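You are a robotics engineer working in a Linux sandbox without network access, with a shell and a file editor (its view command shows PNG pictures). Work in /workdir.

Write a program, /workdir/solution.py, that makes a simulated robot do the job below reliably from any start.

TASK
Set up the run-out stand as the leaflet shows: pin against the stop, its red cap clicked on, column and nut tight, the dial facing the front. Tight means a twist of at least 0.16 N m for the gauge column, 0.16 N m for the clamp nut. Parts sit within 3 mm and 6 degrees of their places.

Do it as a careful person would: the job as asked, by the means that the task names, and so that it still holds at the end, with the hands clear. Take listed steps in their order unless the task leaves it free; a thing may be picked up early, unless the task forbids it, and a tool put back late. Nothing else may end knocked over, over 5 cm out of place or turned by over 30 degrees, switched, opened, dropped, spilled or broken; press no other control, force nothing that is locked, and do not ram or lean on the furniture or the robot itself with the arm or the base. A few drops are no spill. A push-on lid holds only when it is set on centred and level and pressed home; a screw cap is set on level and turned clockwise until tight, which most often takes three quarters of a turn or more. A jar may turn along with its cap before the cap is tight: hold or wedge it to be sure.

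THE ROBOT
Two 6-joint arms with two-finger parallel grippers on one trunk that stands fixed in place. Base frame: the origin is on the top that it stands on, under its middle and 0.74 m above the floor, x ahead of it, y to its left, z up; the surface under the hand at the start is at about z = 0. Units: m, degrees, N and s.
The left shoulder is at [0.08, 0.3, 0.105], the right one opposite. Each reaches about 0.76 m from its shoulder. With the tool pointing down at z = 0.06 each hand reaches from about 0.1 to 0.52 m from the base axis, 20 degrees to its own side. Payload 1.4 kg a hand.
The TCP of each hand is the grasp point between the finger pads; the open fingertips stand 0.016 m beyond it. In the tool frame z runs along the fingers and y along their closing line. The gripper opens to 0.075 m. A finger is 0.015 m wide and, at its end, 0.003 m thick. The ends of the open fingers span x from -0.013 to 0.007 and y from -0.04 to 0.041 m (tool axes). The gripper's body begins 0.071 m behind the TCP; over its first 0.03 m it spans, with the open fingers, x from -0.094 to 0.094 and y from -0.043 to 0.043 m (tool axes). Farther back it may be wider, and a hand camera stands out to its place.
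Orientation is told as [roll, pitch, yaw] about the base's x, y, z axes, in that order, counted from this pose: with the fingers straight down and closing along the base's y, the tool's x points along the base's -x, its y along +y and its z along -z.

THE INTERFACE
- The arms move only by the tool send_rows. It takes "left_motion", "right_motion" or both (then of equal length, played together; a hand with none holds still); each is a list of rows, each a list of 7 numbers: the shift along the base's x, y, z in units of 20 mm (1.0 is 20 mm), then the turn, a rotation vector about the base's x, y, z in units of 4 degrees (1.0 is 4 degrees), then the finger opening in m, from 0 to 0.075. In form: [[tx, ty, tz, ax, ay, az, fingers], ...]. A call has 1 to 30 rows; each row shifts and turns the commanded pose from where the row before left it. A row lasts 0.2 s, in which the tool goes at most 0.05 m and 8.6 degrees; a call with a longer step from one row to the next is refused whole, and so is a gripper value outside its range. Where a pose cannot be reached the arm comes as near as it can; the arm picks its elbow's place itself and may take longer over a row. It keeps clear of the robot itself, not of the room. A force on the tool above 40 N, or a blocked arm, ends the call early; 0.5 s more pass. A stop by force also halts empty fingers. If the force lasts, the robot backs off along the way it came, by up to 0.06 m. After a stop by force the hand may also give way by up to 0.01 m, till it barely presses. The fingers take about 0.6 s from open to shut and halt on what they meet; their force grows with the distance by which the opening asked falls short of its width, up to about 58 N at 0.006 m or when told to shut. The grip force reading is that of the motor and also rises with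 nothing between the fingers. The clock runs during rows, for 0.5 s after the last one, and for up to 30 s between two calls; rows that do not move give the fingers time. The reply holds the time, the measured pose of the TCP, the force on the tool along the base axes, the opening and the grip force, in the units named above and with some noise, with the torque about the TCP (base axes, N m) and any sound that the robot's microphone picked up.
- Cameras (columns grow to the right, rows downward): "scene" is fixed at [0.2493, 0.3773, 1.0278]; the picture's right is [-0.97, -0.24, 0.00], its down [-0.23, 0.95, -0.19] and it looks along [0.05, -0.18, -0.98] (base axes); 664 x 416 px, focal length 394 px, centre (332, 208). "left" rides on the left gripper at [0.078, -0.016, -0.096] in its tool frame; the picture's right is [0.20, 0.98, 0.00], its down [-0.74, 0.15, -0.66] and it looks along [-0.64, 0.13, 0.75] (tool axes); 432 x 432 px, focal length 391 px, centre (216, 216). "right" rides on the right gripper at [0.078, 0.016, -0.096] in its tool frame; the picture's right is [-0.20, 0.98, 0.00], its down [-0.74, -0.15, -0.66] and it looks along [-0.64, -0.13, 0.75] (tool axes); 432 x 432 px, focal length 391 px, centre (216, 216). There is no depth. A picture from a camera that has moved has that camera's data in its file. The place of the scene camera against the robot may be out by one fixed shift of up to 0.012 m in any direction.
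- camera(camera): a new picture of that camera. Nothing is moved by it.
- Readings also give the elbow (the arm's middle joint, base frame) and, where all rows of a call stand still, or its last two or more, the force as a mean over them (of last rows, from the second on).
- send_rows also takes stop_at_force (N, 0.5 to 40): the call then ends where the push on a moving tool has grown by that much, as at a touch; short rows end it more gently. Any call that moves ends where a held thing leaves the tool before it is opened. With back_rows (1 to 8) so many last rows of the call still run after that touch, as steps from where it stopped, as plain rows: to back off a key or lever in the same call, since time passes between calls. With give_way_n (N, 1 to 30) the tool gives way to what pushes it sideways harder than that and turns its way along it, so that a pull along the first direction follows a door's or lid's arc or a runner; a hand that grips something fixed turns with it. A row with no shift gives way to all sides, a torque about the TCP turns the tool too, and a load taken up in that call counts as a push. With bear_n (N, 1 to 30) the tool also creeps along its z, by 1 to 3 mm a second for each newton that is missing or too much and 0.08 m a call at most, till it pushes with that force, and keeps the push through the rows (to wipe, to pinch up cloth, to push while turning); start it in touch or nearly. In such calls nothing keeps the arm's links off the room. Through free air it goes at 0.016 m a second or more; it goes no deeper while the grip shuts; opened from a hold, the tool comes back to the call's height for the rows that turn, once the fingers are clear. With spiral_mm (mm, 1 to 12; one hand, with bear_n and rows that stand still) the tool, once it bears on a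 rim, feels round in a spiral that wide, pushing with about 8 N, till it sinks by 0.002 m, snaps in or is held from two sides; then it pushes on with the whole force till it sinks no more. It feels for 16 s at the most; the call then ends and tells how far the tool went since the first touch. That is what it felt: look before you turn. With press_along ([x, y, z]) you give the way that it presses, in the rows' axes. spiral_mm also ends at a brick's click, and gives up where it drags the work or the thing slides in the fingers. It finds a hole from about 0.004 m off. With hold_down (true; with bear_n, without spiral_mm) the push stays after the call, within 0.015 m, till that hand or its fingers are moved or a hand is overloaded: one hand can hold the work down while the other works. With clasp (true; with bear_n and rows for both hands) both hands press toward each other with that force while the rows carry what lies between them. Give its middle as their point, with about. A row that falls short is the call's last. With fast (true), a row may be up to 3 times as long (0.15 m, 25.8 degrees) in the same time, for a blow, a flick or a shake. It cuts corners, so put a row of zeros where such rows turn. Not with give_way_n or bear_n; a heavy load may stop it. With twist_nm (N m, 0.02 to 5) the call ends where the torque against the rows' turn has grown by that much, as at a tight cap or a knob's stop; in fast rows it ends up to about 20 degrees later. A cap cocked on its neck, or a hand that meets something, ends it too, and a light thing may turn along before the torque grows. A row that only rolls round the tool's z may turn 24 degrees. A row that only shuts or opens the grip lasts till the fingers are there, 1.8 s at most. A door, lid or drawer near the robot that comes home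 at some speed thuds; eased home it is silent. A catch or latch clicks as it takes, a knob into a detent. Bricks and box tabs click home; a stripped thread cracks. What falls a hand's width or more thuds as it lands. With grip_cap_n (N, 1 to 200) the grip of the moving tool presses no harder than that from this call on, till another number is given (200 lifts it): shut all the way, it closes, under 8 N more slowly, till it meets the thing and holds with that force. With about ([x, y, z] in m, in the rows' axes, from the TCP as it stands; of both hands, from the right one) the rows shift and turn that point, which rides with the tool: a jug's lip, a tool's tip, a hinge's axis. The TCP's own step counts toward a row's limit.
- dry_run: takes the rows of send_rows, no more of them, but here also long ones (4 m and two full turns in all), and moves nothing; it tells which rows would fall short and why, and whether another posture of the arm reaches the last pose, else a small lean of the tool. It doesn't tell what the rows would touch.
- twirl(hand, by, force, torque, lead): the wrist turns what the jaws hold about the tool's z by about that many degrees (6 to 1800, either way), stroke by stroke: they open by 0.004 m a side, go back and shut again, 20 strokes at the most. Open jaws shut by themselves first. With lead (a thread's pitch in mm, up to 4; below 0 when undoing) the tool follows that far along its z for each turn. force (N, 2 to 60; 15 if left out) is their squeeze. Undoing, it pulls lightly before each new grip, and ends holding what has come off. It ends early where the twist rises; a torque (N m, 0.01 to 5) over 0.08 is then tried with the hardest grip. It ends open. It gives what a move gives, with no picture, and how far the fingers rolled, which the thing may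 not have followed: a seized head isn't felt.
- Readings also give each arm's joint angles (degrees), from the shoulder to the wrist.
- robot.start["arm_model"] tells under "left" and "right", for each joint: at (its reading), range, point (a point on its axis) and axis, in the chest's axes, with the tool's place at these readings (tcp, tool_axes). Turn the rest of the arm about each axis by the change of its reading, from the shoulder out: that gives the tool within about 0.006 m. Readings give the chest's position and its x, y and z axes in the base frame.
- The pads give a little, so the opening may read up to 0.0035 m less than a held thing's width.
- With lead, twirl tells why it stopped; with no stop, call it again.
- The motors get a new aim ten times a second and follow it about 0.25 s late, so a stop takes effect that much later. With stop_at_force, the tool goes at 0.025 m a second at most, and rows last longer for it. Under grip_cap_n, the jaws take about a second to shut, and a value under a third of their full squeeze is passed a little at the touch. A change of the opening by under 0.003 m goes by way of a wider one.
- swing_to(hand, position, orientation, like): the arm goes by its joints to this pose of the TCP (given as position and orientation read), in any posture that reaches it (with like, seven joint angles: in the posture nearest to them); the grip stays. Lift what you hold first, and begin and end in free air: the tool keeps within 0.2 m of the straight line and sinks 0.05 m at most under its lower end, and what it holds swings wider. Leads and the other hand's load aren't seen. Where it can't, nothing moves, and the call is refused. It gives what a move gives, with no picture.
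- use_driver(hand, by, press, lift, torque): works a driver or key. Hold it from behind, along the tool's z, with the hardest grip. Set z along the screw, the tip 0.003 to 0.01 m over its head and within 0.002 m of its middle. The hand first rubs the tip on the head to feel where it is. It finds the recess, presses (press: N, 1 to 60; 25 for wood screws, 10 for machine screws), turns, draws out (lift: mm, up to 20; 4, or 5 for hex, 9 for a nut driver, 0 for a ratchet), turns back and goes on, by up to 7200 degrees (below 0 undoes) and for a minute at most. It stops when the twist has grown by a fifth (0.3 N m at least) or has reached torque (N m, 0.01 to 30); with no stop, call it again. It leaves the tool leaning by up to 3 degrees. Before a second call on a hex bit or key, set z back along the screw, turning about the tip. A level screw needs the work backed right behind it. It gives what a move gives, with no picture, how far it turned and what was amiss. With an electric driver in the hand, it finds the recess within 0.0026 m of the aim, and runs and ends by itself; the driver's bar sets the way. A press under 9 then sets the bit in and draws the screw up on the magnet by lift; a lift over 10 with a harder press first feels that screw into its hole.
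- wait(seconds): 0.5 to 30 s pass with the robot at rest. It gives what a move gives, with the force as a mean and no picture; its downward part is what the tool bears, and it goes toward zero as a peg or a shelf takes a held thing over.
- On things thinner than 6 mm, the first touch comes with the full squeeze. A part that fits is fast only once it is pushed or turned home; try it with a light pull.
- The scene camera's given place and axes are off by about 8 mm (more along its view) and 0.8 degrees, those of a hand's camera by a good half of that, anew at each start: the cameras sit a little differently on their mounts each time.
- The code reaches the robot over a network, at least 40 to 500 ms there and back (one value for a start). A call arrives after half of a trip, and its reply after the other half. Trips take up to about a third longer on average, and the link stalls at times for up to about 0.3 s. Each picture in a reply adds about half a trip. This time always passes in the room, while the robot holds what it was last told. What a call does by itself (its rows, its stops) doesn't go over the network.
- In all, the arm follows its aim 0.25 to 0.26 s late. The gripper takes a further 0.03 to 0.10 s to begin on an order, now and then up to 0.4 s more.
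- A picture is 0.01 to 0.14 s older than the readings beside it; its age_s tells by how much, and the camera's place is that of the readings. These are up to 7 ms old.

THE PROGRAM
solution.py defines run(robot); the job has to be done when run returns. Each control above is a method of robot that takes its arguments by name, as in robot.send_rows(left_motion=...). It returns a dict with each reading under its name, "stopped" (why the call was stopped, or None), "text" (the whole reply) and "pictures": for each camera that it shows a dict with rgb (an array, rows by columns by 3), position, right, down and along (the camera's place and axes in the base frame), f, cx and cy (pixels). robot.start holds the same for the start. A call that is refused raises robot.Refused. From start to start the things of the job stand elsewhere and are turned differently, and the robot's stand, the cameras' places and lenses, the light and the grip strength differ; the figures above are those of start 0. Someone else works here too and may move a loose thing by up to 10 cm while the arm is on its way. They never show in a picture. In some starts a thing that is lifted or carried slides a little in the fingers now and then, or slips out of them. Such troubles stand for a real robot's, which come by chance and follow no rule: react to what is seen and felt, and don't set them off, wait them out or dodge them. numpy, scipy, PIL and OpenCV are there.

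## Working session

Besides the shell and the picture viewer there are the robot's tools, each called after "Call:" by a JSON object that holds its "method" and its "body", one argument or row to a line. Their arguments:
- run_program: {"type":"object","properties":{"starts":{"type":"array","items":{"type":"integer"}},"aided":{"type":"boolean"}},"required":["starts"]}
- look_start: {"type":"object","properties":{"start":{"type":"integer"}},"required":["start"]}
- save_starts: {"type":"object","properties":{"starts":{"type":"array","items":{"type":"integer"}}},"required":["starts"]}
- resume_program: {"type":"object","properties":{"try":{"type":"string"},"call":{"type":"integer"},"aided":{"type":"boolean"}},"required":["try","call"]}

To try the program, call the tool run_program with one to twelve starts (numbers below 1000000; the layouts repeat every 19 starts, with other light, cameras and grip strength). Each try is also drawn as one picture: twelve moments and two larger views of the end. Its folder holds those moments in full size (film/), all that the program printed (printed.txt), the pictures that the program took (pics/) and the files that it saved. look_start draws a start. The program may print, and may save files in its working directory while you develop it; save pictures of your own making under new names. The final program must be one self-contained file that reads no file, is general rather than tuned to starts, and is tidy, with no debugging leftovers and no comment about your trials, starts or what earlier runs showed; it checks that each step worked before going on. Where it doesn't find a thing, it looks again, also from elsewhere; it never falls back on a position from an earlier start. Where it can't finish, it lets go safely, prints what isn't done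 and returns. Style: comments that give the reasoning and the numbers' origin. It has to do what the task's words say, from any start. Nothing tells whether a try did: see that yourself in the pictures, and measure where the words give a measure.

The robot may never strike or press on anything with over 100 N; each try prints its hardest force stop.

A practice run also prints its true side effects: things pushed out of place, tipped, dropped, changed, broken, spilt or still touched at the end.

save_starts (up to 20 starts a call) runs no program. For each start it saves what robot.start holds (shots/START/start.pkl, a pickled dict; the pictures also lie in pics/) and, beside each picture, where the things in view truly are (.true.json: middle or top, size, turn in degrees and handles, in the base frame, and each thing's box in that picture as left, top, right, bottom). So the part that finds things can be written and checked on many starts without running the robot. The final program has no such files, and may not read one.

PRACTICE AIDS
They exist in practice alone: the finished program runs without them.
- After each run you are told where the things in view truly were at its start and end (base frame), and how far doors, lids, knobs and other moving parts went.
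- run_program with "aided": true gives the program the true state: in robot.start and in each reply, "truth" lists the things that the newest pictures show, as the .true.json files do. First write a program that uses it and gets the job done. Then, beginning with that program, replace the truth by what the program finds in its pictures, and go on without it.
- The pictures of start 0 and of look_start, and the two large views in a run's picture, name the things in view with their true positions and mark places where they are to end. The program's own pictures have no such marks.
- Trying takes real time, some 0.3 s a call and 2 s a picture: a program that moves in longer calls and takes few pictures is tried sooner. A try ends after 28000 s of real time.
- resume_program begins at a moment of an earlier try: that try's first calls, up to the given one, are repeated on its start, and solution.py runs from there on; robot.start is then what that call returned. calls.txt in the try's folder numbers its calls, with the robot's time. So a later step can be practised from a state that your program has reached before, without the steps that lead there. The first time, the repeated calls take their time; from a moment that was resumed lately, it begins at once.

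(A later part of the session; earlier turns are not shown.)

```bash
cd /workdir; wc -l src/*.py; cat src/g_finder.py
```

```text
   271 src/a_geometry.py
   215 src/b_parts.py
   172 src/c_arm.py
   214 src/d_view.py
   416 src/e_hand.py
   209 src/f_bench.py
   364 src/g_finder.py
   667 src/h_fitter.py
   138 src/i_job.py
  2666 total


# ---------------------------------------------------------------- finding things

def guesses(view, eye, kind, stances, floor, known, wanted, count=5):
    """Rough poses of a thing that lies on a level floor, where a picture shows something not yet known.

    wanted tells for points whether the thing's middle may be there. Gives (score, pose, how rough in metres).
    """
    free = cv2.dilate(view.cover(known, inv(eye)) | view.blind, np.ones((7, 7))) == 0
    paint = (free & (view.colours == kind.colour)).astype(np.float32)
    seeds = cv2.blur(paint, (9, 9)) > 0.3
    if not floor:       # the room beyond the mat is grey too
        seeds &= cv2.blur((view.colours == MAT).astype(np.float32), (31, 31)) > 0.2
    rows, columns = np.nonzero(seeds)
    height = floor + np.mean([apply(stance, kind.middle)[2] for stance, _ in stances])
    rays = view.rays(np.c_[columns, rows]) @ eye[:3, :3].T
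    spots = eye[:3, 3] + rays * ((eye[2, 3] - height) / np.maximum(-rays[:, 2:], 1e-3))
    spots = spots[wanted(spots)] if len(spots) else spots
    found = []
    while len(spots) > 8:       # patch by patch, as the outline changes with the side from which it is seen
        patch = np.linalg.norm(spots - spots[0], axis=1) < 2 * kind.radius + 0.03
        seeds, spots = spots[patch], spots[~patch]
        if len(seeds) > 8:
            found += _search_patch(view, eye, kind, stances, floor, seeds, view.field * free[..., None], paint)
    best = []
    for guess in sorted(found, key=lambda guess: -guess[0]):
        if len(best) < count and not any(alike(kind, guess[1], other[1], 3 * guess[2]) for other in best):
            best.append(guess)
    return best


def _search_patch(view, eye, kind, stances, floor, seeds, field, paint):
    """The best place near the seeds for each stance and heading, by the picture's edges and colour."""
    to_camera, centre = inv(eye), seeds.mean(0) * [1, 1, 0] + floor * Z
    pixel = apply(to_camera, centre)[2] / view.f
    step = max(1.8 * pixel, kind.radius / 16)
    field, paint = (cv2.GaussianBlur(image, (0, 0), 0.75 * step / pixel) for image in (field, paint))
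    # Steel shows its colour only in places, so the middle may lie some way from any seed.
    reach = round(0.6 * kind.radius / step)
    cells = ((seeds - centre)[:, :2] / step).round().astype(int)
    corner = cells.min(0) - reach
    grid = np.zeros(cells.max(0) - corner + reach + 1, np.uint8)
    grid[tuple((cells - corner).T)] = 1
    cells = np.argwhere(cv2.dilate(grid, cv2.getStructuringElement(cv2.MORPH_ELLIPSE, (2 * reach + 1,) * 2))) + corner
    shifts = np.c_[cells * step, np.zeros(len(cells))]
    seen_shifts = (shifts @ eye[:3, :3]).astype(np.float32)[:, None]
    found = []
    for stance, period in stances:
        across = np.linalg.norm(apply(stance, kind.shape.edges[:, :3])[:, :2], axis=1).max()
        for heading in np.arange(0, period, 1.5 * step / across / DEG) if period > 360 / ROUND else [0]:
            pose = frame(about(Z, heading), centre) @ stance
            points, normals, weights = (a[::1 + len(a) // 90] for a in view.silhouette(kind.shape, to_camera @ pose))
            edge = apply(to_camera @ pose, points).astype(np.float32)
            inside = (0.6 * edge[::6] + 0.4 * apply(to_camera @ pose, kind.middle)).astype(np.float32)
            scores = agreement(field, view.pixels(edge + seen_shifts), normals, weights)
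            scores += 0.1 * sample(paint, view.pixels(inside + seen_shifts)).mean(1)
            found.append((scores.max(), shifted(pose, shifts[scores.argmax()]), step))
    return found


def alike(kind, A, B, within):
    """Whether two poses of a thing put all its points in the same places, but for its symmetry."""
    D = inv(A) @ B @ kind.turns
    shift = np.linalg.norm(D[:, :3, :3] @ kind.middle + D[:, :3, 3] - kind.middle, axis=1)
    swing = np.sqrt(np.maximum(0, 3 - np.trace(D[:, :3, :3], axis1=1, axis2=2))) - 0.13 * (len(kind.turns) >= ROUND)
    return (shift + kind.radius * np.maximum(swing, 0)).min() < within


def right_colours(view, kind, seen):
    """Whether a thing at a pose in the camera's frame has its own colour.

    A dial shows its white face or its dark back, the cap its plain top or its dark hole.
    """
    if kind is DIAL:
        hub = apply(seen, MM * DIAL_HUB * Z)
        front = unit(hub) @ seen[:3, 1]
        disc = apply(seen, MM * np.array([(x, -9.6 * np.sign(front), DIAL_HUB + z) for x in (-12, 12) for z in (-12, 12)]))
        if abs(front) < 0.25 or not view.shows(hub, -0.02) or sample(view.blind, view.pixels(disc)[None]).any():
            return True
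        light = np.median(view.tone[(view.colours == MAT) | (view.blind == 0)])
        return (np.median(sample(view.tone, view.pixels(disc)[None])) > 0.9 * light) == (front > 0)
    if kind is CAP and abs(unit(seen[:3, 3]) @ seen[:3, 2]) > 0.5:
        open_end = seen[:3, 3] @ seen[:3, 2] > 0
        face = [(x, y, 0 if open_end else 16.6) for x, y in ((0, 0), (10, 0), (-10, 0), (0, 10), (0, -10))]
        middle, *round_it = sample(view.tone[..., 0].copy(), view.pixels(apply(seen, MM * np.array(face)))[None])[0]
        if (middle < 0.7 * np.median(round_it)) != open_end:
            return False
    colours = view.colours[view.cover(kind.shape, seen) > view.blind]
    return kind.colour == GREY or (colours == kind.colour).sum() > 0.35 * len(colours)


def in_scene(view, kind, known, feet):
    """The best fit of a large thing in the scene camera's picture, if it is a sure one."""
    eye, fits = camera_pose(view.picture), []

    def wanted(spots):
        return (spots[:, 0] > 0) & (np.linalg.norm(spots[:, None] - feet, axis=2).min(1) < 0.3 + 1.8 * kind.radius)

    for _, pose, rough in guesses(view, eye, kind, kind.stances, 0, known, wanted, 8):
        fits.append(view.match(kind.shape, inv(eye) @ pose, doubt([rough / MM, rough / MM, 8], [0.8, 0.8, 3]),
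                               Shape().fill(known, inv(eye)), 2))
    fits = [(fit.score * fit.length / (fit.length + 60), fit.pose) for fit in fits if fit]
    belief, seen = max(fits, key=lambda fit: fit[0], default=(0, None))
    log('scene', kind.name, '%.2f' % belief)  #dbg
    if belief > Bench.GOOD:
        pose = eye @ seen
        return frame(about(Z, bearing(pose[:3, 0])), pose[:3, 3] * [1, 1, 0])


# belief: the share of its edge that was found, less for a part view; pairs: of views and matches, best first.
Fit = namedtuple('Fit', 'belief pose option pairs')


class Finder:
    """Puts things on the map, at first and again after they have moved."""
    REACH = 0.66        # farther from its foot the arm can take nothing up
    # Joints 2 to 6 for looking round with the hand well above the parts: by the foot, mid-table and far out.
    CLOSE, NEAR, FAR = DEG * np.array([-35, 100, 99, -10, 110]), Hand.DRAWN_IN, DEG * np.array([-5, 74, 99, 0, 0])

    def __init__(self, bench, middle):
        self.bench, self.hand, self.survey = bench, bench.hand, bench.survey
        self.heading = bearing(middle - self.hand.arm.foot)

    def _fit(self, view, thing, pose, covariance):
        return view.match(thing.kind.shape, inv(self.survey.camera(view.q)) @ pose,
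                          covariance + self.survey.view_doubt(view.q, pose), self.bench.screens(view, [thing]), 2)

    def _best_views(self, views, thing, pose):
        """Up to three pictures that show most of a thing at a pose, and largest."""
        def worth(view):
            seen = inv(self.survey.camera(view.q)) @ pose
            if not view.shows(apply(seen, thing.kind.middle), thing.kind.radius):
                return 0
            return view.trace(thing.kind.shape, seen, self.bench.screens(view, [thing]))[2].sum() / np.linalg.norm(seen[:3, 3])

        worths = [worth(view) for view in views]
        return [views[i] for i in np.argsort(worths)[::-1][:3] if worths[i] > 0.3 * max(worths)]

    def rank(self, thing, options, views):
        """The fits that the pictures bear out near some rough poses, best first."""
        kind, fits = thing.kind, []
        for pose, covariance in options:
            showing = self._best_views(views, thing, pose)
            first = showing and self._fit(showing[0], thing, pose, covariance)
            if not first or first.score < Bench.GOOD - 0.05:
                continue
            fitted = self.survey.camera(showing[0].q) @ first.pose
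            if any(alike(kind, fitted, fit.pose, 0.002) for fit in fits):
                continue
            # The other pictures have to show it at a pose that agrees with the first.
            left = np.linalg.inv(np.linalg.inv(covariance) + 0.05 * first.H) + self.survey.view_doubt(showing[0].q, fitted)
            matches = [first] + [self._fit(view, thing, fitted, left) for view in showing[1:]]
            pairs = sorted([pair for pair in zip(showing, matches) if pair[1]], key=lambda pair: -pair[1].score)
            # A short piece of edge fits nearly anywhere, so it takes a good part of the whole to convince.
            found = sum(m.score * m.length * (1 if right_colours(view, kind, m.pose) else 0.6) for view, m in pairs)
            belief = found / (sum(m.length for _, m in pairs) + 0.2 * View.silhouette(kind.shape, first.pose)[2].sum())
            belief -= 0.06 * sum(other is thing and alike(kind, fitted, phantom, 0.008) for other, phantom in self.bench.phantoms)
            fits.append(Fit(belief - 0.03 * (fitted[2, 2] < 0.9), fitted, (pose, covariance), pairs))
        fits.sort(key=lambda fit: -fit.belief)
        log(' rank', kind.name, len(views), len(options), [round(float(fit.belief), 2) for fit in fits[:4]], fits and show(fits[0].pose))  #dbg
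        return [fit for fit in fits if fit.belief > Bench.GOOD - 0.05]

    def choose(self, thing, options_in, views, least):
        """Put a thing on the map where the pictures show it; options_in gives rough poses for some pictures.

        What is faint, cut off or far away may be something else, so the hand goes and takes a closer look.
        """
        def convinces(fit, least):
            return fit.belief > least and min(np.linalg.norm(match.pose[:3, 3]) for _, match in fit.pairs) < 0.47

        def ranked(views, *options):
            views = [self.bench.unexplained(view, thing) for view in views]
            return self.rank(thing, [*options, *options_in(views)], views)

        fits, seen = ranked(views), []
        best = fits[0] if fits and convinces(fits[0], 0.64) else None
        for fit in fits:
            middle = apply(fit.pose, thing.kind.middle)
            if not best and len(seen) < 2 and all(np.linalg.norm(middle - other) > 0.05 for other in seen):
                seen.append(middle)
                close = list(filter(None, [self.bench.inspect(middle, side, 40, 0.19 + thing.kind.radius) for side in (-40, 40)]))
                views += close
                closer = ranked(close, fit.option) if close else [fit]
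                best = closer[0] if closer and convinces(closer[0], least) else None
        if best:
            (view, match), *others = best.pairs
            self.bench.enter(thing, *best.option)
            self.survey.add(thing.key, view.q, match)
            log('  found', thing.kind.name, (1000 * apply(best.pose, thing.kind.middle)).round(), 'TRUE', true(thing.kind), snap(thing.kind.name, view, [(thing.kind.shape, match.pose)]))  #dbg
            for view, _ in others:
                self.bench.sight(view, thing)
            if thing.kind in TELLTALES and not self.bench.sunk(thing):
                self.orient(thing, best.pairs)
        return bool(best)

    def orient(self, thing, pairs):
        """Make sure which way round a part lies, if need be by a close look at each end."""
        bench, pose, reverse = self.bench, self.bench.pose(thing), TELLTALES[thing.kind][1]
        evidence, end = sum(bench.way_round(view, thing, match.pose) for view, match in pairs), TELLTALES[thing.kind][0].edges[-1, :3]
        for heading, turned in itertools.product((0, 60), (pose, pose @ reverse)):
            log('  way round', thing.kind.name, '%.1f' % evidence)  #dbg
            view = abs(evidence) < 15 and bench.inspect(apply(turned, end), heading, 25, 0.17)
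            match = view and bench.sight(view, thing, bench.FAINT)
            evidence += bench.way_round(view, thing, match.pose) if match else 0
        if evidence < 0:
            bench.enter(thing, bench.pose(thing) @ reverse, doubt(2, 1))

    def on_floors(self, thing, views, stances, near, within, floors=((0, None),), lean=0.3):
        """Rough poses of a thing that are worth a closer fit; a floor is a height and the thing that it is the top of."""
        found, options = [], []
        for floor, under in floors:
            def wanted(spots, floor=floor, under=under):
                ok = np.linalg.norm((spots - near)[:, :2], axis=1) < within
                if under:
                    ok &= under.kind.shape.distance(apply(inv(self.bench.pose(under)), spots * [1, 1, 0] + 0.8 * floor * Z)) < 0
                return ok

            known = self.bench.obstacles([thing, under])
            for view in views:
                found += guesses(view, self.survey.camera(view.q), thing.kind, stances, floor, known, wanted, 4 + len(stances))
        for _, pose, rough in sorted(found, key=lambda guess: -guess[0]):
            if len(options) < 8 + 3 * len(stances) and not any(alike(thing.kind, pose, other, 2 * rough) for other, _ in options):
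                spread = doubt([1.5 * rough / MM, 1.5 * rough / MM, 0.3 + 0.6 * lean], [lean, lean, 4])
                to_part = carried(frame(pose[:3, :3], -pose[:3, :3] @ thing.kind.middle))
                options.append((pose, to_part @ spread @ to_part.T))
        return options

    def in_holder(self, thing):
        """The poses that a part can have in its hole of the holder, whichever way round that stands."""
        if thing.kind not in HOLES:
            return []
        x, z = HOLES[thing.kind]
        return [(holder @ turn @ at(x, 0, z, about(Z, heading)), doubt([2, 2, 0.5], [1, 1, 8]))
                for holder in self.bench.poses(HOLDER) for turn in HOLDER.turns
                for heading in (range(0, 360, 30) if thing.kind is DIAL else [0])]

    def upright(self, thing, views, least):
        """Search for a thing that stands as it was laid out."""
        def options_in(views):
            return self.in_holder(thing) or self.on_floors(thing, views, thing.kind.stances[:1], self.hand.arm.foot, self.REACH)

        return self.choose(thing, options_in, views, least)

    def anyhow(self, thing, views, near, within, least, hints=(), lean=0.3):
        """Search for a thing that may lie on any side, on the table, the plate or the holder."""
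        stances, floors = thing.kind.stances[thing.kind in HOLES:], [(0, None)]
        for kind, top in ((PLATE, SEAT), (HOLDER, HOLDER_TOP)) if thing.kind.grips else ():
            floors += [(MM * top, other) for other in self.bench.loose(kind)]

        def options_in(views):
            return [*hints, *self.in_holder(thing), *self.on_floors(thing, views, stances, near, within, floors, lean)]

        return self.choose(thing, options_in, views, least)

    def sweep(self, posture):
        """Pictures of all the table that the arm can work on; each overlaps two thirds of the last."""
        headings, views = self.heading + np.arange(-72, 73, 18), []
        for heading in headings[::1 if self.hand.q[0] < self.heading * DEG else -1]:
            if self.bench.space().reach(np.r_[heading * DEG, posture]):
                views.append(self.bench.wide_look())
        return views

    def note_spots(self, views):
        """Where a part may be put down: bare mat in some picture, or where a part stands now."""
        bench, disc = self.bench, np.array([0.012 * r * about(Z, a)[:, 0] for r in range(4) for a in range(0, 360, 30)])
        bench.spots = [bench.pose(thing)[:3, 3] * [1, 1, 0] for thing in bench.things if thing.kind.grips and not bench.sunk(thing)]
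        for r, heading in itertools.product((0.23, 0.28, 0.33), self.heading + np.arange(-90, 91, 6)):
            spot = self.hand.arm.foot + r * about(Z, heading)[:, 0]
            for view in views:
                seen = apply(inv(self.survey.camera(view.q)), spot + disc)
                if view.shows(seen[0], -0.045) and (view.colours[tuple(view.pixels(seen).astype(int).T[::-1])] == MAT).all():
                    bench.spots.append(spot)
                    break

    def first(self):
        """Find everything, and learn the arm's errors on the way; False if the work is not for this arm."""
        bench, hand = self.bench, self.hand
        for gap in 0.02, 0.045, OPEN:
            hand.grip(gap)
            hand.seat_camera(hand.look())
        bench.unsure = Shape().block((-900, -900, 0), (900, 900, 95))       # the column is the tallest on the table
        views, scene = self.sweep(self.NEAR), bench.scene()
        if not self.upright(bench.plate, views[len(views) // 2 - 1:][:3], bench.SURE):
            views += self.sweep(self.FAR)
            if not self.upright(bench.plate, views, bench.SURE):
                return False
        if np.linalg.norm(bench.pose(bench.plate)[:3, 3] - hand.arm.foot) > 0.44:
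            return False
        for view, thing in itertools.product(views, bench.loose(LEAFLET)):
            bench.sight(view, thing)
        # Large things go first, so that small ones are not taken for their corners.
        kinds = [HOLDER, STOP, SLEEVE, CAP, ARM, VEE, VEE, COLUMN, NUT, PIN, DIAL, ROD] + [LEAFLET] * (not bench.loose(LEAFLET))
        missing = [Thing(kind) for kind in kinds]
        missing = [thing for thing in missing if thing.kind in HOLES or not self.upright(thing, views, bench.SURE)]
        for holder in bench.poses(HOLDER):
            bench.unsure.fill(Shape().block((-88, -35, 0), (88, 35, 165)), holder)
            views += filter(None, [bench.inspect(holder[:3, 3] + 0.08 * Z, heading, 55, 0.27) for heading in (-35, 35)])
        missing = [thing for thing in missing if thing.kind not in HOLES or not self.upright(thing, views, bench.GOOD - 0.05)]
        for posture in self.CLOSE, self.FAR:
            if missing:
                more = self.sweep(posture)
                missing = [thing for thing in missing if not self.upright(thing, more, bench.SURE)]
                views += more
        missing = [thing for thing in missing if not self.upright(thing, views, bench.GOOD)]
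        for thing in missing:
            if thing.kind is not LEAFLET and not self.anyhow(thing, views, hand.arm.foot, self.REACH, bench.GOOD):
                self.again(thing, bench.pose(bench.plate))
        bench.unsure = Shape()
        self.calibrate(scene)
        self.note_spots(views)
        return True

    def calibrate(self, scene):
        """See the plate from seven sides, which tells the errors of all joints apart; then place the scene camera."""
        bench = self.bench
        for heading, slant, distance, y in ((0, 35, 0.26, 0), (70, 35, 0.22, 0), (60, 55, 0.16, 20), (0, 10, 0.2, 0),
                                            (0, 60, 0.18, -33), (-60, 55, 0.16, 20), (-90, 35, 0.2, 0)):
            view = bench.inspect(apply(bench.pose(bench.plate), MM * np.array([0, y, SEAT])), heading, slant, distance)
            if view and not bench.sight(view, bench.plate):
                self.again(bench.plate, bench.pose(bench.plate))
                scene = bench.scene()
        log('errors', self.survey.errors / DEG, six(offset(self.hand.nominal, self.survey.mount)))  #dbg
        # The arm's model is tied to where its tool is read at the start, so the error there shifts the map against the mast.
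        start = read_pose(self.hand.robot.start, self.hand.side)
        bench.body = robot_body([self.hand, bench.idle], [bench.idle], (self.survey.tool(self.hand.arm.solve(start)) - start)[0, 3])
        eye, plate = camera_pose(scene.picture), bench.pose(bench.plate)
        match = scene.match(PLATE.shape, inv(eye) @ plate, doubt([20, 20, 10], [0.6, 0.6, 2]), bench.solids([bench.plate], eye))
        if match and match.score > bench.SURE:
            bench.scene_eye = plate @ inv(match.pose)
        if match: log('scene eye', '%.2f' % match.score, six(offset(inv(eye) @ plate, match.pose)))  #dbg

    def again(self, thing, last, hints=()):
        """Find a thing that has been moved or has fallen: first round its last pose, then everywhere."""
        bench, near, views = self.bench, last[:3, 3] * [1, 1, 0], []
        riders = {other: inv(last) @ bench.pose(other) for other in bench.things if thing.kind is HOLDER and bench.sunk(other)}
        riders.update({other: other.seat for other in bench.fitted() if thing is bench.plate})
        tall = max(corners[:, 2].max() for corners in thing.kind.shape.corners) if thing.kind not in HOLES else 0.03
        bench.unsure = Shape().lathe([(130, 0, 0), (130, tall / MM, 0)], near / MM)
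        bench.things = [other for other in bench.things if other is not thing and other not in riders]
        for other, pose in riders.items():
            bench.unsure.fill(other.kind.shape, last @ pose)
        hints = [(pose, doubt(2.5, 3)) for pose in hints]

        def found():
            for sides in (-30, 30), (-80, 80, 0):
                views.extend(filter(None, [bench.inspect(near + 0.02 * Z, side, 35 if side else 10, 0.28) for side in sides]))
                if self.anyhow(thing, views, near, 0.17, bench.SURE, hints):
                    return True
            if self.anyhow(thing, views, near, 0.17, bench.SURE, lean=8):
                return True
            views.extend(self.sweep(self.CLOSE) + self.sweep(self.NEAR) + self.sweep(self.FAR))
            return self.anyhow(thing, views, self.hand.arm.foot, self.REACH, bench.GOOD, hints, 5)

        try:
            if not found():
                raise Setback('the %s is not to be found' % thing.kind.name)
        finally:
            log('  truly', true(thing.kind)); keep(bench, thing, views, last, hints)  #dbg
            bench.things += riders
            bench.unsure = Shape()
        for other, pose in riders.items():
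            if other.seat is None:
                self.choose(other, lambda _, other=other: self.in_holder(other), views, bench.FAINT)
```

```bash
cd /workdir; cat src/d_view.py; cat src/b_parts.py
```

```text
# ---------------------------------------------------------------- pictures

# pose: in the camera's frame; score: the share of the visible edge that was found;
# length: the weight of that visible edge; H, b: the normal equations of a further nudge.
Match = namedtuple('Match', 'pose score length H b')


def sample(image, pixels):
    return cv2.remap(image, pixels.astype(np.float32), None, cv2.INTER_LINEAR)


def doubled(normals):
    """Directions by their doubled angles, so that light-to-dark and dark-to-light agree."""
    return np.c_[normals[:, 0] ** 2 - normals[:, 1] ** 2, 2 * normals[:, 0] * normals[:, 1]]


def agreement(field, pixels, normals, weights):
    """How well a field of edge directions fits an outline, for each row of places of its points."""
    return sample(field, pixels).reshape(len(pixels), -1) @ (doubled(normals) * weights[:, None]).ravel() / weights.sum()


class View:
    """One picture; that of a hand camera comes with the joint readings and the opening."""
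    RAIL_ROW = 380      # below this row the gripper's own rail fills a hand camera's picture
    FAINT = 0.04        # an edge of this contrast per pixel counts half

    def __init__(self, picture, q=None, gap=None):
        self.picture, self.q, self.gap, self.rgb = picture, q, gap, picture['rgb']
        self.f, self.centre = float(picture['f']), np.array([picture['cx'], picture['cy']], np.float32) - 0.5
        self.size = np.array([self.rgb.shape[1], self.rgb.shape[0] if q is None else self.RAIL_ROW])
        self.tone = cv2.GaussianBlur(self.rgb.astype(np.float32), (0, 0), 0.7)
        self.hand, self.blind, self.claimed = Shape(), np.zeros(self.rgb.shape[:2], np.uint8), None
        # The field holds each pixel's edge direction, as a doubled angle.
        gx, gy = (self._contrast(cv2.Sobel(self.tone, -1, *d) / 8) for d in ((1, 0), (0, 1)))
        xx, yy, xy = (gx * gx).sum(2), (gy * gy).sum(2), (gx * gy).sum(2)
        faint = (self.FAINT * (self.tone.mean(2) + 25)) ** 2
        self.field = (np.dstack([xx - yy, 2 * xy]) / (xx + yy + faint)[..., None]).astype(np.float32)
        self.field[self.size[1]:], self.blind[self.size[1]:] = 0, 1

    @staticmethod
    def _contrast(change):
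        """Brightness and colour changes side by side; colour counts double, as shadows have none."""
        grey = change.mean(-1, keepdims=True)
        return np.concatenate([grey, (change - grey) * (2 / 3 ** 0.5)], -1)

    def pixels(self, points):
        return self.f * points[..., :2] / points[..., 2:] + self.centre

    def shows(self, point, radius=0.0):
        """Whether any of a ball lies within the picture's frame."""
        return point[2] > 0.02 and (abs(self.pixels(point) - self.size / 2) < self.size / 2 + self.f * radius / point[2]).all()

    def rays(self, pixels):
        return np.concatenate([(pixels - self.centre) / self.f, np.ones(pixels.shape[:-1] + (1,))], -1)

    def cover(self, shape, pose):
        """A mask of the pixels that a shape's solids fill."""
        mask = np.zeros(self.rgb.shape[:2], np.uint8)
        for corners in shape.corners:
            points = apply(pose, corners)
            near, far = points[points[:, 2] < 0.02], points[points[:, 2] >= 0.02]
            if len(far):        # what reaches behind the camera is cut off just before it
                share = (0.02 - near[:, None, 2:]) / (far[:, 2:] - near[:, None, 2:])
                points = np.r_[far, (near[:, None] + share * (far - near[:, None])).reshape(-1, 3)]
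                cv2.fillConvexPoly(mask, cv2.convexHull(self.pixels(points).round().astype(np.int32)), 1)
        return mask

    def set_hand(self, mount):
        """From now on the fingers hide things, and their own outline is no evidence."""
        self.hand = Shape().join(fingers(self.gap), inv(mount))
        mask = self.cover(self.hand, np.eye(4))
        self.field[cv2.morphologyEx(mask, cv2.MORPH_GRADIENT, np.ones((7, 7))) > 0] = 0
        self.blind |= mask

    def without(self, traces):
        """A copy in which edges at the given points, with the given normals, are spoken for."""
        view = copy.copy(self)
        view.claimed = np.zeros_like(self.field)
        for points, normals in traces:
            reach = normals[:, ::-1] * [1, -1] * (0.002 * self.f / points[:, 2:])
            for a, b, direction in zip(self.pixels(points) - reach, self.pixels(points) + reach, doubled(normals)):
                cv2.line(view.claimed, a.round().astype(int), b.round().astype(int), direction.tolist(), 5)
        view.field = self.field * ((view.claimed * self.field).sum(2) <= 0.7 * np.linalg.norm(self.field, axis=2))[..., None]
        return view

    def colours(self):
        """Each pixel's colour, by ratios that hold in any light; the 8 keeps the grain of dark pixels out."""
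        r, g, b = self.tone.transpose(2, 0, 1) + 8
        return np.select([r > 1.7 * g, (b > 1.25 * g) & (b > 1.6 * r), (np.minimum(r, g) > 1.5 * b) & (r > 0.85 * g),
                          g - np.maximum(r, (r + b) / 2) > 0.04 * (r + g + b)], [RED, BLUE, BRASS, MAT], GREY)

    @staticmethod
    def silhouette(shape, pose):
        """The edges of a shape that face the camera: points on them, their normals in the picture, their weights."""
        points, tangents, weights = shape.outline(inv(pose)[:3, 3])
        seen, along = apply(pose, points), tangents @ pose[:3, :3].T
        along = along[:, :2] - seen[:, :2] / seen[:, 2:] * along[:, 2:]
        length = np.linalg.norm(along, axis=1)
        ok = (seen[:, 2] > 0.02) & (length > 0.2)
        return points[ok], along[ok, ::-1] * [1, -1] / length[ok, None], weights[ok] * np.minimum(1, length[ok])

    def trace(self, shape, pose, others=None):
        """The part of a silhouette that is in the picture and not hidden."""
        whole = self.silhouette(shape, pose)
        seen = apply(pose, whole[0])
        uv = self.pixels(seen)
        ok = (uv > 3).all(1) & (uv < self.size - 4).all(1)
        for screen, margin in (self.hand, 1.2 * MM), (others, 0.3 * MM):
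            if screen is not None and len(screen.solids):
                ok[ok] = ~screen.hides(seen[ok], np.zeros(3), margin)
        return tuple(a[ok] for a in whole)

    def _motion(self, pose, points):
        """The pixels of a shape's points, and how they move with a nudge (n x 2 x 6)."""
        seen = apply(pose, points)
        g = np.concatenate([np.tile(np.eye(2), (len(seen), 1, 1)), -seen[:, :2, None] / seen[:, 2:, None]], 2)
        g = g * (self.f / seen[:, 2:, None]) @ pose[:3, :3]
        return self.pixels(seen), np.concatenate([g, np.cross(points[:, None], g)], 2)

    def _edges_near(self, uv, normals, reach):
        """The three strongest edges across each point: their offsets in pixels and their strength."""
        steps = np.arange(-reach - 1, reach + 1.1, 0.5)
        tone = 0
        for aside in (-1.5, 0, 1.5):
            where = (uv + aside * normals[:, ::-1] * [1, -1])[:, None] + steps[:, None] * normals[:, None]
            tone = tone + cv2.remap(self.tone, where.astype(np.float32), None, cv2.INTER_LINEAR,
                                    borderMode=cv2.BORDER_REPLICATE) / 3
        slope = np.linalg.norm(self._contrast(tone[:, 2:] - tone[:, :-2]), axis=2)
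        a, b, c = slope[:, :-2], slope[:, 1:-1], slope[:, 2:]
        peak = np.where((b >= a) & (b > c), b / (tone[:, 2:-2].mean(2) + 25), 0)
        where = steps[2:-2] + 0.25 * (a - c) / np.minimum(a - 2 * b + c, -1e-6)
        best = np.argsort(-peak, 1)[:, :3]
        peak, where = np.take_along_axis(peak, best, 1), np.take_along_axis(where, best, 1)
        return np.where(peak > 0, where, 99.0), peak ** 2 / (peak ** 2 + self.FAINT ** 2)

    def pull(self, pose, trace, reach):
        """How the edges within reach (pixels) pull on a traced shape."""
        points, normals, weights = trace
        uv, motion = self._motion(pose, points)
        where, strength = self._edges_near(uv, normals, np.ceil(reach))
        if self.claimed is not None:        # another thing's edge may hide this one, but doesn't speak for it
            taken = (sample(self.claimed, uv[None])[0] * doubled(normals)).sum(1) > 0.7
            strength, weights = strength * ~taken[:, None], weights * np.where(taken, 0.4, 1)
        like = strength * np.exp(-0.5 * (where / (0.45 * reach)) ** 2)
        share = like / (like.sum(1, keepdims=True) + 0.1)       # the 0.1 stands for "none of these"
        J = np.einsum('ni,nij->nj', normals, motion)
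        found = (strength * np.exp(-0.5 * (where / 1.2) ** 2)).max(1)
        H, b = (J.T * (share.sum(1) * weights)) @ J, J.T @ ((share * where).sum(1) * weights)
        # Glints and blur make a body look up to 0.3 mm larger or smaller, which must not pass for its distance.
        away = np.r_[apply(pose, points).mean(0) @ pose[:3, :3], 0, 0, 0]
        size = np.sqrt(((J @ away) ** 2).mean()) * np.linalg.norm(away) / self.f
        away *= 0.3 * MM / max(size, 0.002)
        lean = H @ away / (1 + away @ H @ away)
        return Match(pose, found @ weights / weights.sum(), weights.sum(), H - np.outer(lean, H @ away), b - lean * (away @ b))

    def first_step(self, rows):
        """Of rows of points across a smooth surface, the first past which the brightness changes sharply, or None."""
        tone = sample(self.tone, self.pixels(rows)).mean((1, 2)) + 25
        sharp = abs(np.log(tone[3:] / tone[:-3])) > 4 * self.FAINT
        return sharp.argmax() + 1 if sharp.any() else None

    def apart(self, shape, A, B):
        """How far the edges of a shape at one pose look from those at another, in metres across the line of sight."""
        points, normals, _ = self.silhouette(shape, B)
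        a, b = apply(A, points), apply(B, points)
        return np.percentile(abs(((self.pixels(a) - self.pixels(b)) * normals).sum(1)) * b[:, 2] / self.f, 90)

    def _starts(self, pose, trace, covariance, count):
        """The best places for a trace on a grid over the three widest directions of doubt, and the widest in pixels."""
        points, normals, weights = (a[::1 + len(a) // 200] for a in trace)
        uv, motion = self._motion(pose, points)
        root = np.linalg.cholesky(covariance)
        across = np.einsum('ni,nij->nj', normals, motion) @ root
        power, directions = np.linalg.eigh(across.T @ across / len(uv))
        sigmas = np.sqrt(np.maximum(power[-3:], 1e-9))      # pixels that one standard deviation moves the edge
        halves = np.minimum((2.7 * sigmas / 1.2).round(), [6, 15, 22]).astype(int)
        grid = np.stack(np.meshgrid(*(np.arange(-n, n + 1) * 2.7 / max(n, 1) for n in halves)), -1).reshape(-1, 3)
        grid = grid[(grid ** 2).sum(1) < 3 ** 2]
        steps = grid @ (root @ directions[:, -3:]).T
        field = cv2.GaussianBlur(self.field, (0, 0), max(1.0, 1.5 * sigmas[2] / 22))
        scores = agreement(field, uv + np.tensordot(steps, motion, (1, 2)), normals, weights) - 0.004 * (grid ** 2).sum(1)
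        starts = []
        while len(starts) < count and scores.max() > -1:
            best = scores.argmax()
            starts.append(nudge(pose, steps[best]))
            scores[np.linalg.norm((grid - grid[best]) * sigmas, axis=1) < 3] = -2
        return starts, sigmas[2]

    def match(self, shape, expected, covariance, others=None, tries=3):
        """Fit a shape that is expected at a pose; None if too little of it is in view."""
        trace = self.trace(shape, expected, others)
        if len(trace[0]) < 12:
            return None
        weight, best, best_value = np.linalg.inv(covariance), None, -np.inf
        starts, sigma = self._starts(expected, trace, covariance, tries)
        stages = (20, 16, 12), (10, 8, 6), (5, 4, 3), (3, 2, 2, 2)      # how far the edges pull, in pixels
        # A wide grid is too coarse for a large shape, so its best start is also tried with the longer pulls.
        for pose, first in [(pose, 2) for pose in starts] + [(starts[0], 0)] * int(sigma > 8 and np.ptp(trace[0], axis=0).max() > 0.12):
            for reaches in stages[first:]:
                trace = self.trace(shape, pose, others)
                if len(trace[0]) < 12:
                    break
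                for reach in reaches:
                    fit = self.pull(pose, trace, reach)
                    pose = nudge(pose, np.linalg.solve(fit.H + weight, fit.b + weight @ offset(pose, expected)))
            else:
                fit, away = self.pull(pose, trace, 2), offset(expected, pose)
                value = fit.score - 0.003 * away @ weight @ away
                if value > best_value:
                    best, best_value = fit, value
        return best



# ---------------------------------------------------------------- the hand and the parts, in millimetres

# Cuts through a finger in tool axes: z, x at its back and front, y inside and outside from half the opening.
FINGER = np.array([(13.4, -4.8, 7.0, -0.2, 2.7), (-12.9, -28.6, 6.9, 0.7, 7.5), (-52, -62.7, 7.1, 3.2, 23.7)])
OPEN = 0.075


def fingers(gap):
    shape = Shape(2.5)
    for side in (-1, 1):
        cuts = [np.array([(x, side * (gap / 2 / MM + y), z) for x, y in ((back, i), (front, i), (front, o), (back, o))])
                for z, back, front, i, o in FINGER]
        shape.line(cuts[0][0], cuts[0][1]).line(cuts[0][1], cuts[0][2])
        for a, b in zip(cuts, cuts[1:]):
            shape.solid(np.r_[a, b]).line(a[0], b[0]).line(a[2], b[2]).line(a[1], b[1], weight=0.3)
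    return shape


# The sizes of the parts were measured in close-ups of the hand cameras. Each part's frame lies in the middle
# of its foot. On the plate, x runs from the stop to the cap and y from the front to the back.
PLATE_TOP, PIN_LINE, SOCKET, DOWELS, ROD_HOLE, STUD = 22.0, -33.5, -85.2, 45.1, 8.5, 44.5
HOLDER_TOP, DIAL_HUB = 46.0, 72.5
ARM_FRONT = MM * np.array([0, -40, 8])      # the middle of the gauge arm's hole for the dial


def base_plate():
    shape = Shape(4).box((-103.9, -65.8, 2.6), (103.9, 65.8, PLATE_TOP))
    shape.spacing = 1.5
    # What shows of a hole in the black plate is the foot of its 1.5 mm chamfer.
    shape.loop([(SOCKET + 8.5 * a, PIN_LINE + 8.5 * b, PLATE_TOP - 1.5) for a, b in ((-1, -1), (1, -1), (1, 1), (-1, 1))], 1.5 * Z)
    shape.ring((0, ROD_HOLE, PLATE_TOP - 1.5), 5.2, sunk=1.5)
    pegs = [(a * DOWELS, PIN_LINE + 13 * b, 3, 6.6) for a in (-1, 1) for b in (-1, 1)] + [(0, STUD, 4, 5.5)]
    for x, y, radius, height in pegs:
        shape.ring((x, y, PLATE_TOP + height), radius).block((x - 2, y - 2, PLATE_TOP), (x + 2, y + 2, PLATE_TOP + 6))
    return shape


def vee_block():
    outline = (-22, 0), (22, 0), (22, 40), (12, 40), (0, 28), (-12, 40), (-22, 40)
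    shape = Shape().prism([(-13, y, z) for y, z in outline], 26 * X).block((-13, -22, 0), (13, 22, 28))
    for side in (-1, 1):
        shape.solid([(x, side * y, z) for x in (-13, 13) for y, z in ((0, 28), (22, 28), (22, 40), (12, 40))])
    return shape


def end_stop():
    return Shape().box((-8, -8, 0), (8, 8, 61.4))


def test_pin():
    # The ends weigh more, as only they tell where along its length it lies.
    return Shape(2.5).lathe([(6, 0.4, 2), (6, 137.8, 2)]).join(pin_step(), np.eye(4))


def pin_step():
    return Shape(1).lathe([(4, 137.8, 0), (4, 149.5, 0.7)])


def red_cap():
    return Shape().lathe([(18, 0, 1), (18, 13.1, 0.5), (15.3, 16.6, 0.5)]).ring((0, 0, 0), 5.2, weight=0.7)


def gauge_column():
    return Shape().lathe([(13.9, 0, 1), (13.7, 15, 1), (8, 15, 0.5), (8, 81.6, 1), (3.8, 81.6, 0), (3.8, 88.6, 0.5)])


def height_sleeve():
    return Shape().lathe([(12, 0, 1), (12, 50.7, 1)]).ring((0, 0, 50.2), 8.4, sunk=0.6)


def guide_rod():
    return Shape(2).lathe([(5, 0.5, 2.5), (5, 93.5, 2.5)])


def gauge_arm():
    return Shape(2.5).box((-15, -54, 0), (15, 54, 15.9)).join(arm_holes(), np.eye(4))


def arm_holes():
    shape = Shape()
    for (y, radius), (face, way) in itertools.product(((38, 8.3), (2, 5.3), (-40, 4.2)), ((15.9, Z), (0, -Z))):
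        shape.ring(y * Y + face * Z - way, radius, way, sunk=1).ring(y * Y + face * Z, radius + 1, way, weight=0.5)
    return shape


def clamp_nut():
    return Shape().lathe([(8.5, 0, 1), (8.5, 9.5, 0), (15.8, 9.5, 1), (15.8, 20.3, 1)]).ring((0, 0, 20.3), 4.5, weight=0.5)


def dial_gauge():
    body = [(25, -9.6, 1), (28, -8.7, 0), (28, -3.6, 1), (27.5, -3.6, 0), (27.5, 9.5, 1)]
    stem = [(1.8, 0, 0.3), (1.8, 17.5, 0), (4, 17.5, 1), (4, 40.4, 0), (6.8, 40.4, 1), (6.8, 46, 0)]
    shape = Shape(2).lathe(body, (0, 0, DIAL_HUB), Y).ring((0, -9.9, DIAL_HUB), 1.9, Y, weight=0.5)
    return shape.lathe(stem).lathe([(3.9, 100, 0), (3.9, 108.5, 1)])


def gauge_holder():
    return Shape(3).box((-88, -27, 0), (88, 27, HOLDER_TOP))


def leaflet():
    shape = Shape(6).prism([(-210, -96, 0), (-210, 96, 0), (-210, 39, 265)], 420 * X)
    shape.solid([(x, y, z) for x in (-210, 210) for y, z in ((-96, 0), (96, 0), (39, 265))])
    return shape


# pose: of the tool in the part's frame; width: of the part between the pads; cost: how much it is disliked.
Grip = namedtuple('Grip', 'pose width cost')
MAT, RED, BLUE, BRASS, GREY = range(5)      # grey stands for white and black too
STEEP = range(-10, 51, 10)


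def grips(point, width, tilts, best, heading=0, deep=0, cost=0.0):
    """Grips that bring the pads, deep mm beyond the TCP, to a point of the part.

    The fingers lean by each tilt toward the heading; the camera then is under them.
    """
    return [Grip(at(*point, about(Z, heading) @ about(Y, -tilt) @ DOWN) @ at(0, 0, -deep), width * MM,
                 cost + abs(tilt - best) / 25) for tilt in tilts]


def makeshifts(point, width, deeps, heading=0, cost=2.0, step=10):
    """Grips from all round, for a part that has fallen over; the nearer to the fingertips, the less sure."""
    return [grips(point, width, [tilt], tilt, heading, deep, cost + deep / 8)[0] for tilt in range(0, 360, step) for deep in deeps]


def rescues(heights, width, deep):
    """Grips toward the ends of a long part, for getting it out of a corner."""
    return [grip for z in heights for grip in grips((0, 0, z), width, (-110, -90, -70, 70, 90, 110), 0, deep=deep, cost=1)]


class Kind:
    """One kind of thing, and how it is handled."""

    def __init__(self, name, shape, folds=1, flips=False, colour=GREY, falls=(), grips=(), depth=0, way=Z):
        self.name, self.shape, self.colour, self.grips = name, shape, colour, grips
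        self.depth, self.way = depth * MM, way      # how far it slides home, and from which side of the plate
        points = np.concatenate([*shape.corners, shape.edges[:, :3]])
        self.middle = (points.min(0) + points.max(0)) / 2
        self.radius = np.linalg.norm(points - self.middle, axis=1).max()
        volumes = [ConvexHull(corners).volume for corners in shape.corners]
        self.balance = np.average([corners.mean(0) for corners in shape.corners], 0, volumes)
        centred = frame(p=self.middle)
        self.turns = np.array([frame(about(Z, 360 * i / folds)) for i in range(folds)])     # that leave it the same
        if flips:
            self.turns = np.r_[self.turns, centred @ frame(about(Y, 180)) @ inv(centred) @ self.turns]
        # How it can lie on the table, with its middle over the origin, and after how many degrees that looks the same.
        self.stances = []
        for R in [np.eye(3), *falls]:
            place = -R @ self.middle * [1, 1, 0] - (points @ R[2]).min() * Z * bool(self.stances)
            self.stances.append((frame(R, place), 360 / (self.turns[:, :3, :3] @ R[2] @ R[2] > 0.999).sum()))


WALL = Shape().block((-900, 90, 0), (900, 300, 900))      # in the leaflet's frame: nothing behind it is safe
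ROUND = 24
LYING, ON_EDGE, OVER = about(Y, 90), about(X, 90), about(Y, 180)
PLATE = Kind('base plate', base_plate())
HOLDER = Kind('holder', gauge_holder(), 2)
LEAFLET = Kind('leaflet', leaflet())
VEE = Kind('vee block', vee_block(), 2, falls=[LYING, ON_EDGE, OVER], depth=9,
           grips=grips((0, 0, 26), 44, STEEP, 5) + grips((0, 0, 22), 26, STEEP, 5, 90, cost=0.5)
           + makeshifts((0, 0, 22), 44, (3, 8)) + makeshifts((0, 0, 20), 26, (2, 7), 90))
STOP = Kind('end stop', end_stop(), 4, True, BRASS, [LYING], depth=11,
            grips=grips((0, 0, 46), 16, STEEP, 10) + makeshifts((0, 0, 38), 16, (7, 10)) + rescues([54], 16, 8))
PIN = Kind('test pin', test_pin(), ROUND, falls=[LYING], depth=7,
           grips=[grip for z in (66, 76, 88) for grip in grips((0, 0, z), 12, range(35, 76, 10), 60, deep=6)
                  + grips((0, 0, z), 12, (-75, -65, -55), -65, deep=6, cost=0.5)]
           + makeshifts((0, 0, 74), 12, (10, 12)) + rescues((20, 46, 102, 126), 12, 11))
CAP = Kind('red cap', red_cap(), ROUND, colour=RED, falls=[OVER, LYING, about(Y, 128)], depth=12, way=X,
           grips=grips((0, 0, 11), 36, (0, 20, 30, 35, 40, 50, 60, 70, 80), 70, deep=9)
           + makeshifts((0, 0, 11), 36, (9,)) + makeshifts((0, 0, 6), 36, (9,)))
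COLUMN = Kind('gauge column', gauge_column(), ROUND, falls=[about(Y, 94.2)], depth=7,
              grips=grips((0, 0, 62), 16, STEEP, 0) + makeshifts((0, 0, 42), 16, (6, 9)) + rescues((24, 68), 16, 7))
SLEEVE = Kind('height sleeve', height_sleeve(), ROUND, True, BLUE, [LYING], depth=74,
              grips=grips((0, 0, 36), 24, STEEP, 10) + grips((0, 0, 26), 24, STEEP, 10, cost=0.5)
              + makeshifts((0, 0, 32), 24, (4, 8)) + rescues([44], 24, 8))
ROD = Kind('guide rod', guide_rod(), ROUND, True, falls=[LYING], depth=11,
           grips=grips((0, 0, 70), 10, STEEP, 20) + grips((0, 0, 80), 10, STEEP, 20, cost=0.7)
           + makeshifts((0, 0, 62), 10, (11, 13)) + rescues((47, 84), 10, 12))
ARM = Kind('gauge arm', gauge_arm(), 1, True, falls=[LYING], depth=23,
           grips=[grip for heading in (90, -90) for y in (-36, -25, -14, -3, 8, 20, 32)
                  for grip in grips((0, y, 11), 30, range(-30, 41, 10), 0, heading, 8, (y / 20) ** 2)]
           + [grip for heading in (90, -90) for y in (-46, 46) for grip in grips((0, y, 12), 30, range(-50, 51, 10), 0, heading, 10, 6)]
           + [grip._replace(pose=at(0, 0, 8, LYING) @ grip.pose) for heading in (90, -90)
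              for y in (-35, 0, 35) for grip in grips((0, y, 9), 16, (-20, 0, 20, 40), 0, heading, 9, 2 + abs(y) / 20)])
NUT = Kind('clamp nut', clamp_nut(), ROUND, falls=[OVER, LYING, about(Y, 52.5)], depth=7,
           grips=grips((0, 0, 15), 32, range(0, 41, 10), 0, deep=5) + makeshifts((0, 0, 15), 32, (7,)) + makeshifts((0, 0, 12), 32, (11,)))
DIAL = Kind('dial gauge', dial_gauge(), falls=[ON_EDGE, ON_EDGE.T], depth=40,
            grips=grips((0, -2, DIAL_HUB), 56, range(0, 61, 10), 30, 90) + grips((0, 0, 75), 20, range(0, 61, 10), 30, cost=1)
            + grips((0, 0, 75), 20, range(0, 61, 10), 30, 180, cost=1)
            + [grip for heading in (90, -90) for grip in makeshifts((0, 0, DIAL_HUB), 56, (6, 10), heading)])

SCREWED = COLUMN, NUT
SWINGING = ARM, DIAL        # even under a tight nut they have some degrees of play round the column
# Two parts look much the same end for end: the edges that tell, and the turn that takes one way into the other.
TELLTALES = {PIN: (pin_step().fill(PIN.shape, np.eye(4)), at(0, 0, 138.2, OVER)),
             ARM: (arm_holes().fill(ARM.shape, np.eye(4)), frame(about(Z, 180)))}
HOLES = {PIN: (62, 8), ROD: (8, 18), DIAL: (-62, 6)}      # along the holder, and the height of the hole's floor

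# The leaflet's steps, with each part's place on the plate. A 12 mm pin lies 6 * sqrt(2) above the root of a vee.
SEAT = 22.6     # the plate's true top; its edge, which is what shows, is chamfered
PIN_HEIGHT = SEAT + 28 + 8.5
STEPS = [(VEE, at(-DOWELS, PIN_LINE, SEAT)),
         (VEE, at(DOWELS, PIN_LINE, SEAT)),
         (STOP, at(SOCKET, PIN_LINE, SEAT - 11.6)),
         (PIN, at(SOCKET + 8, PIN_LINE, PIN_HEIGHT, LYING)),
         (CAP, at(SOCKET + 8 + 138, PIN_LINE, PIN_HEIGHT, LYING)),
         (COLUMN, at(0, STUD, SEAT)),
         (SLEEVE, at(0, STUD, SEAT + 16.4)),
         (ROD, at(0, ROD_HOLE, SEAT - 11.6)),
         (ARM, at(0, STUD - 38, SEAT + 67)),
         (NUT, at(0, STUD, SEAT + 83)),
         (DIAL, at(0, PIN_LINE, PIN_HEIGHT + 6.4))]
```

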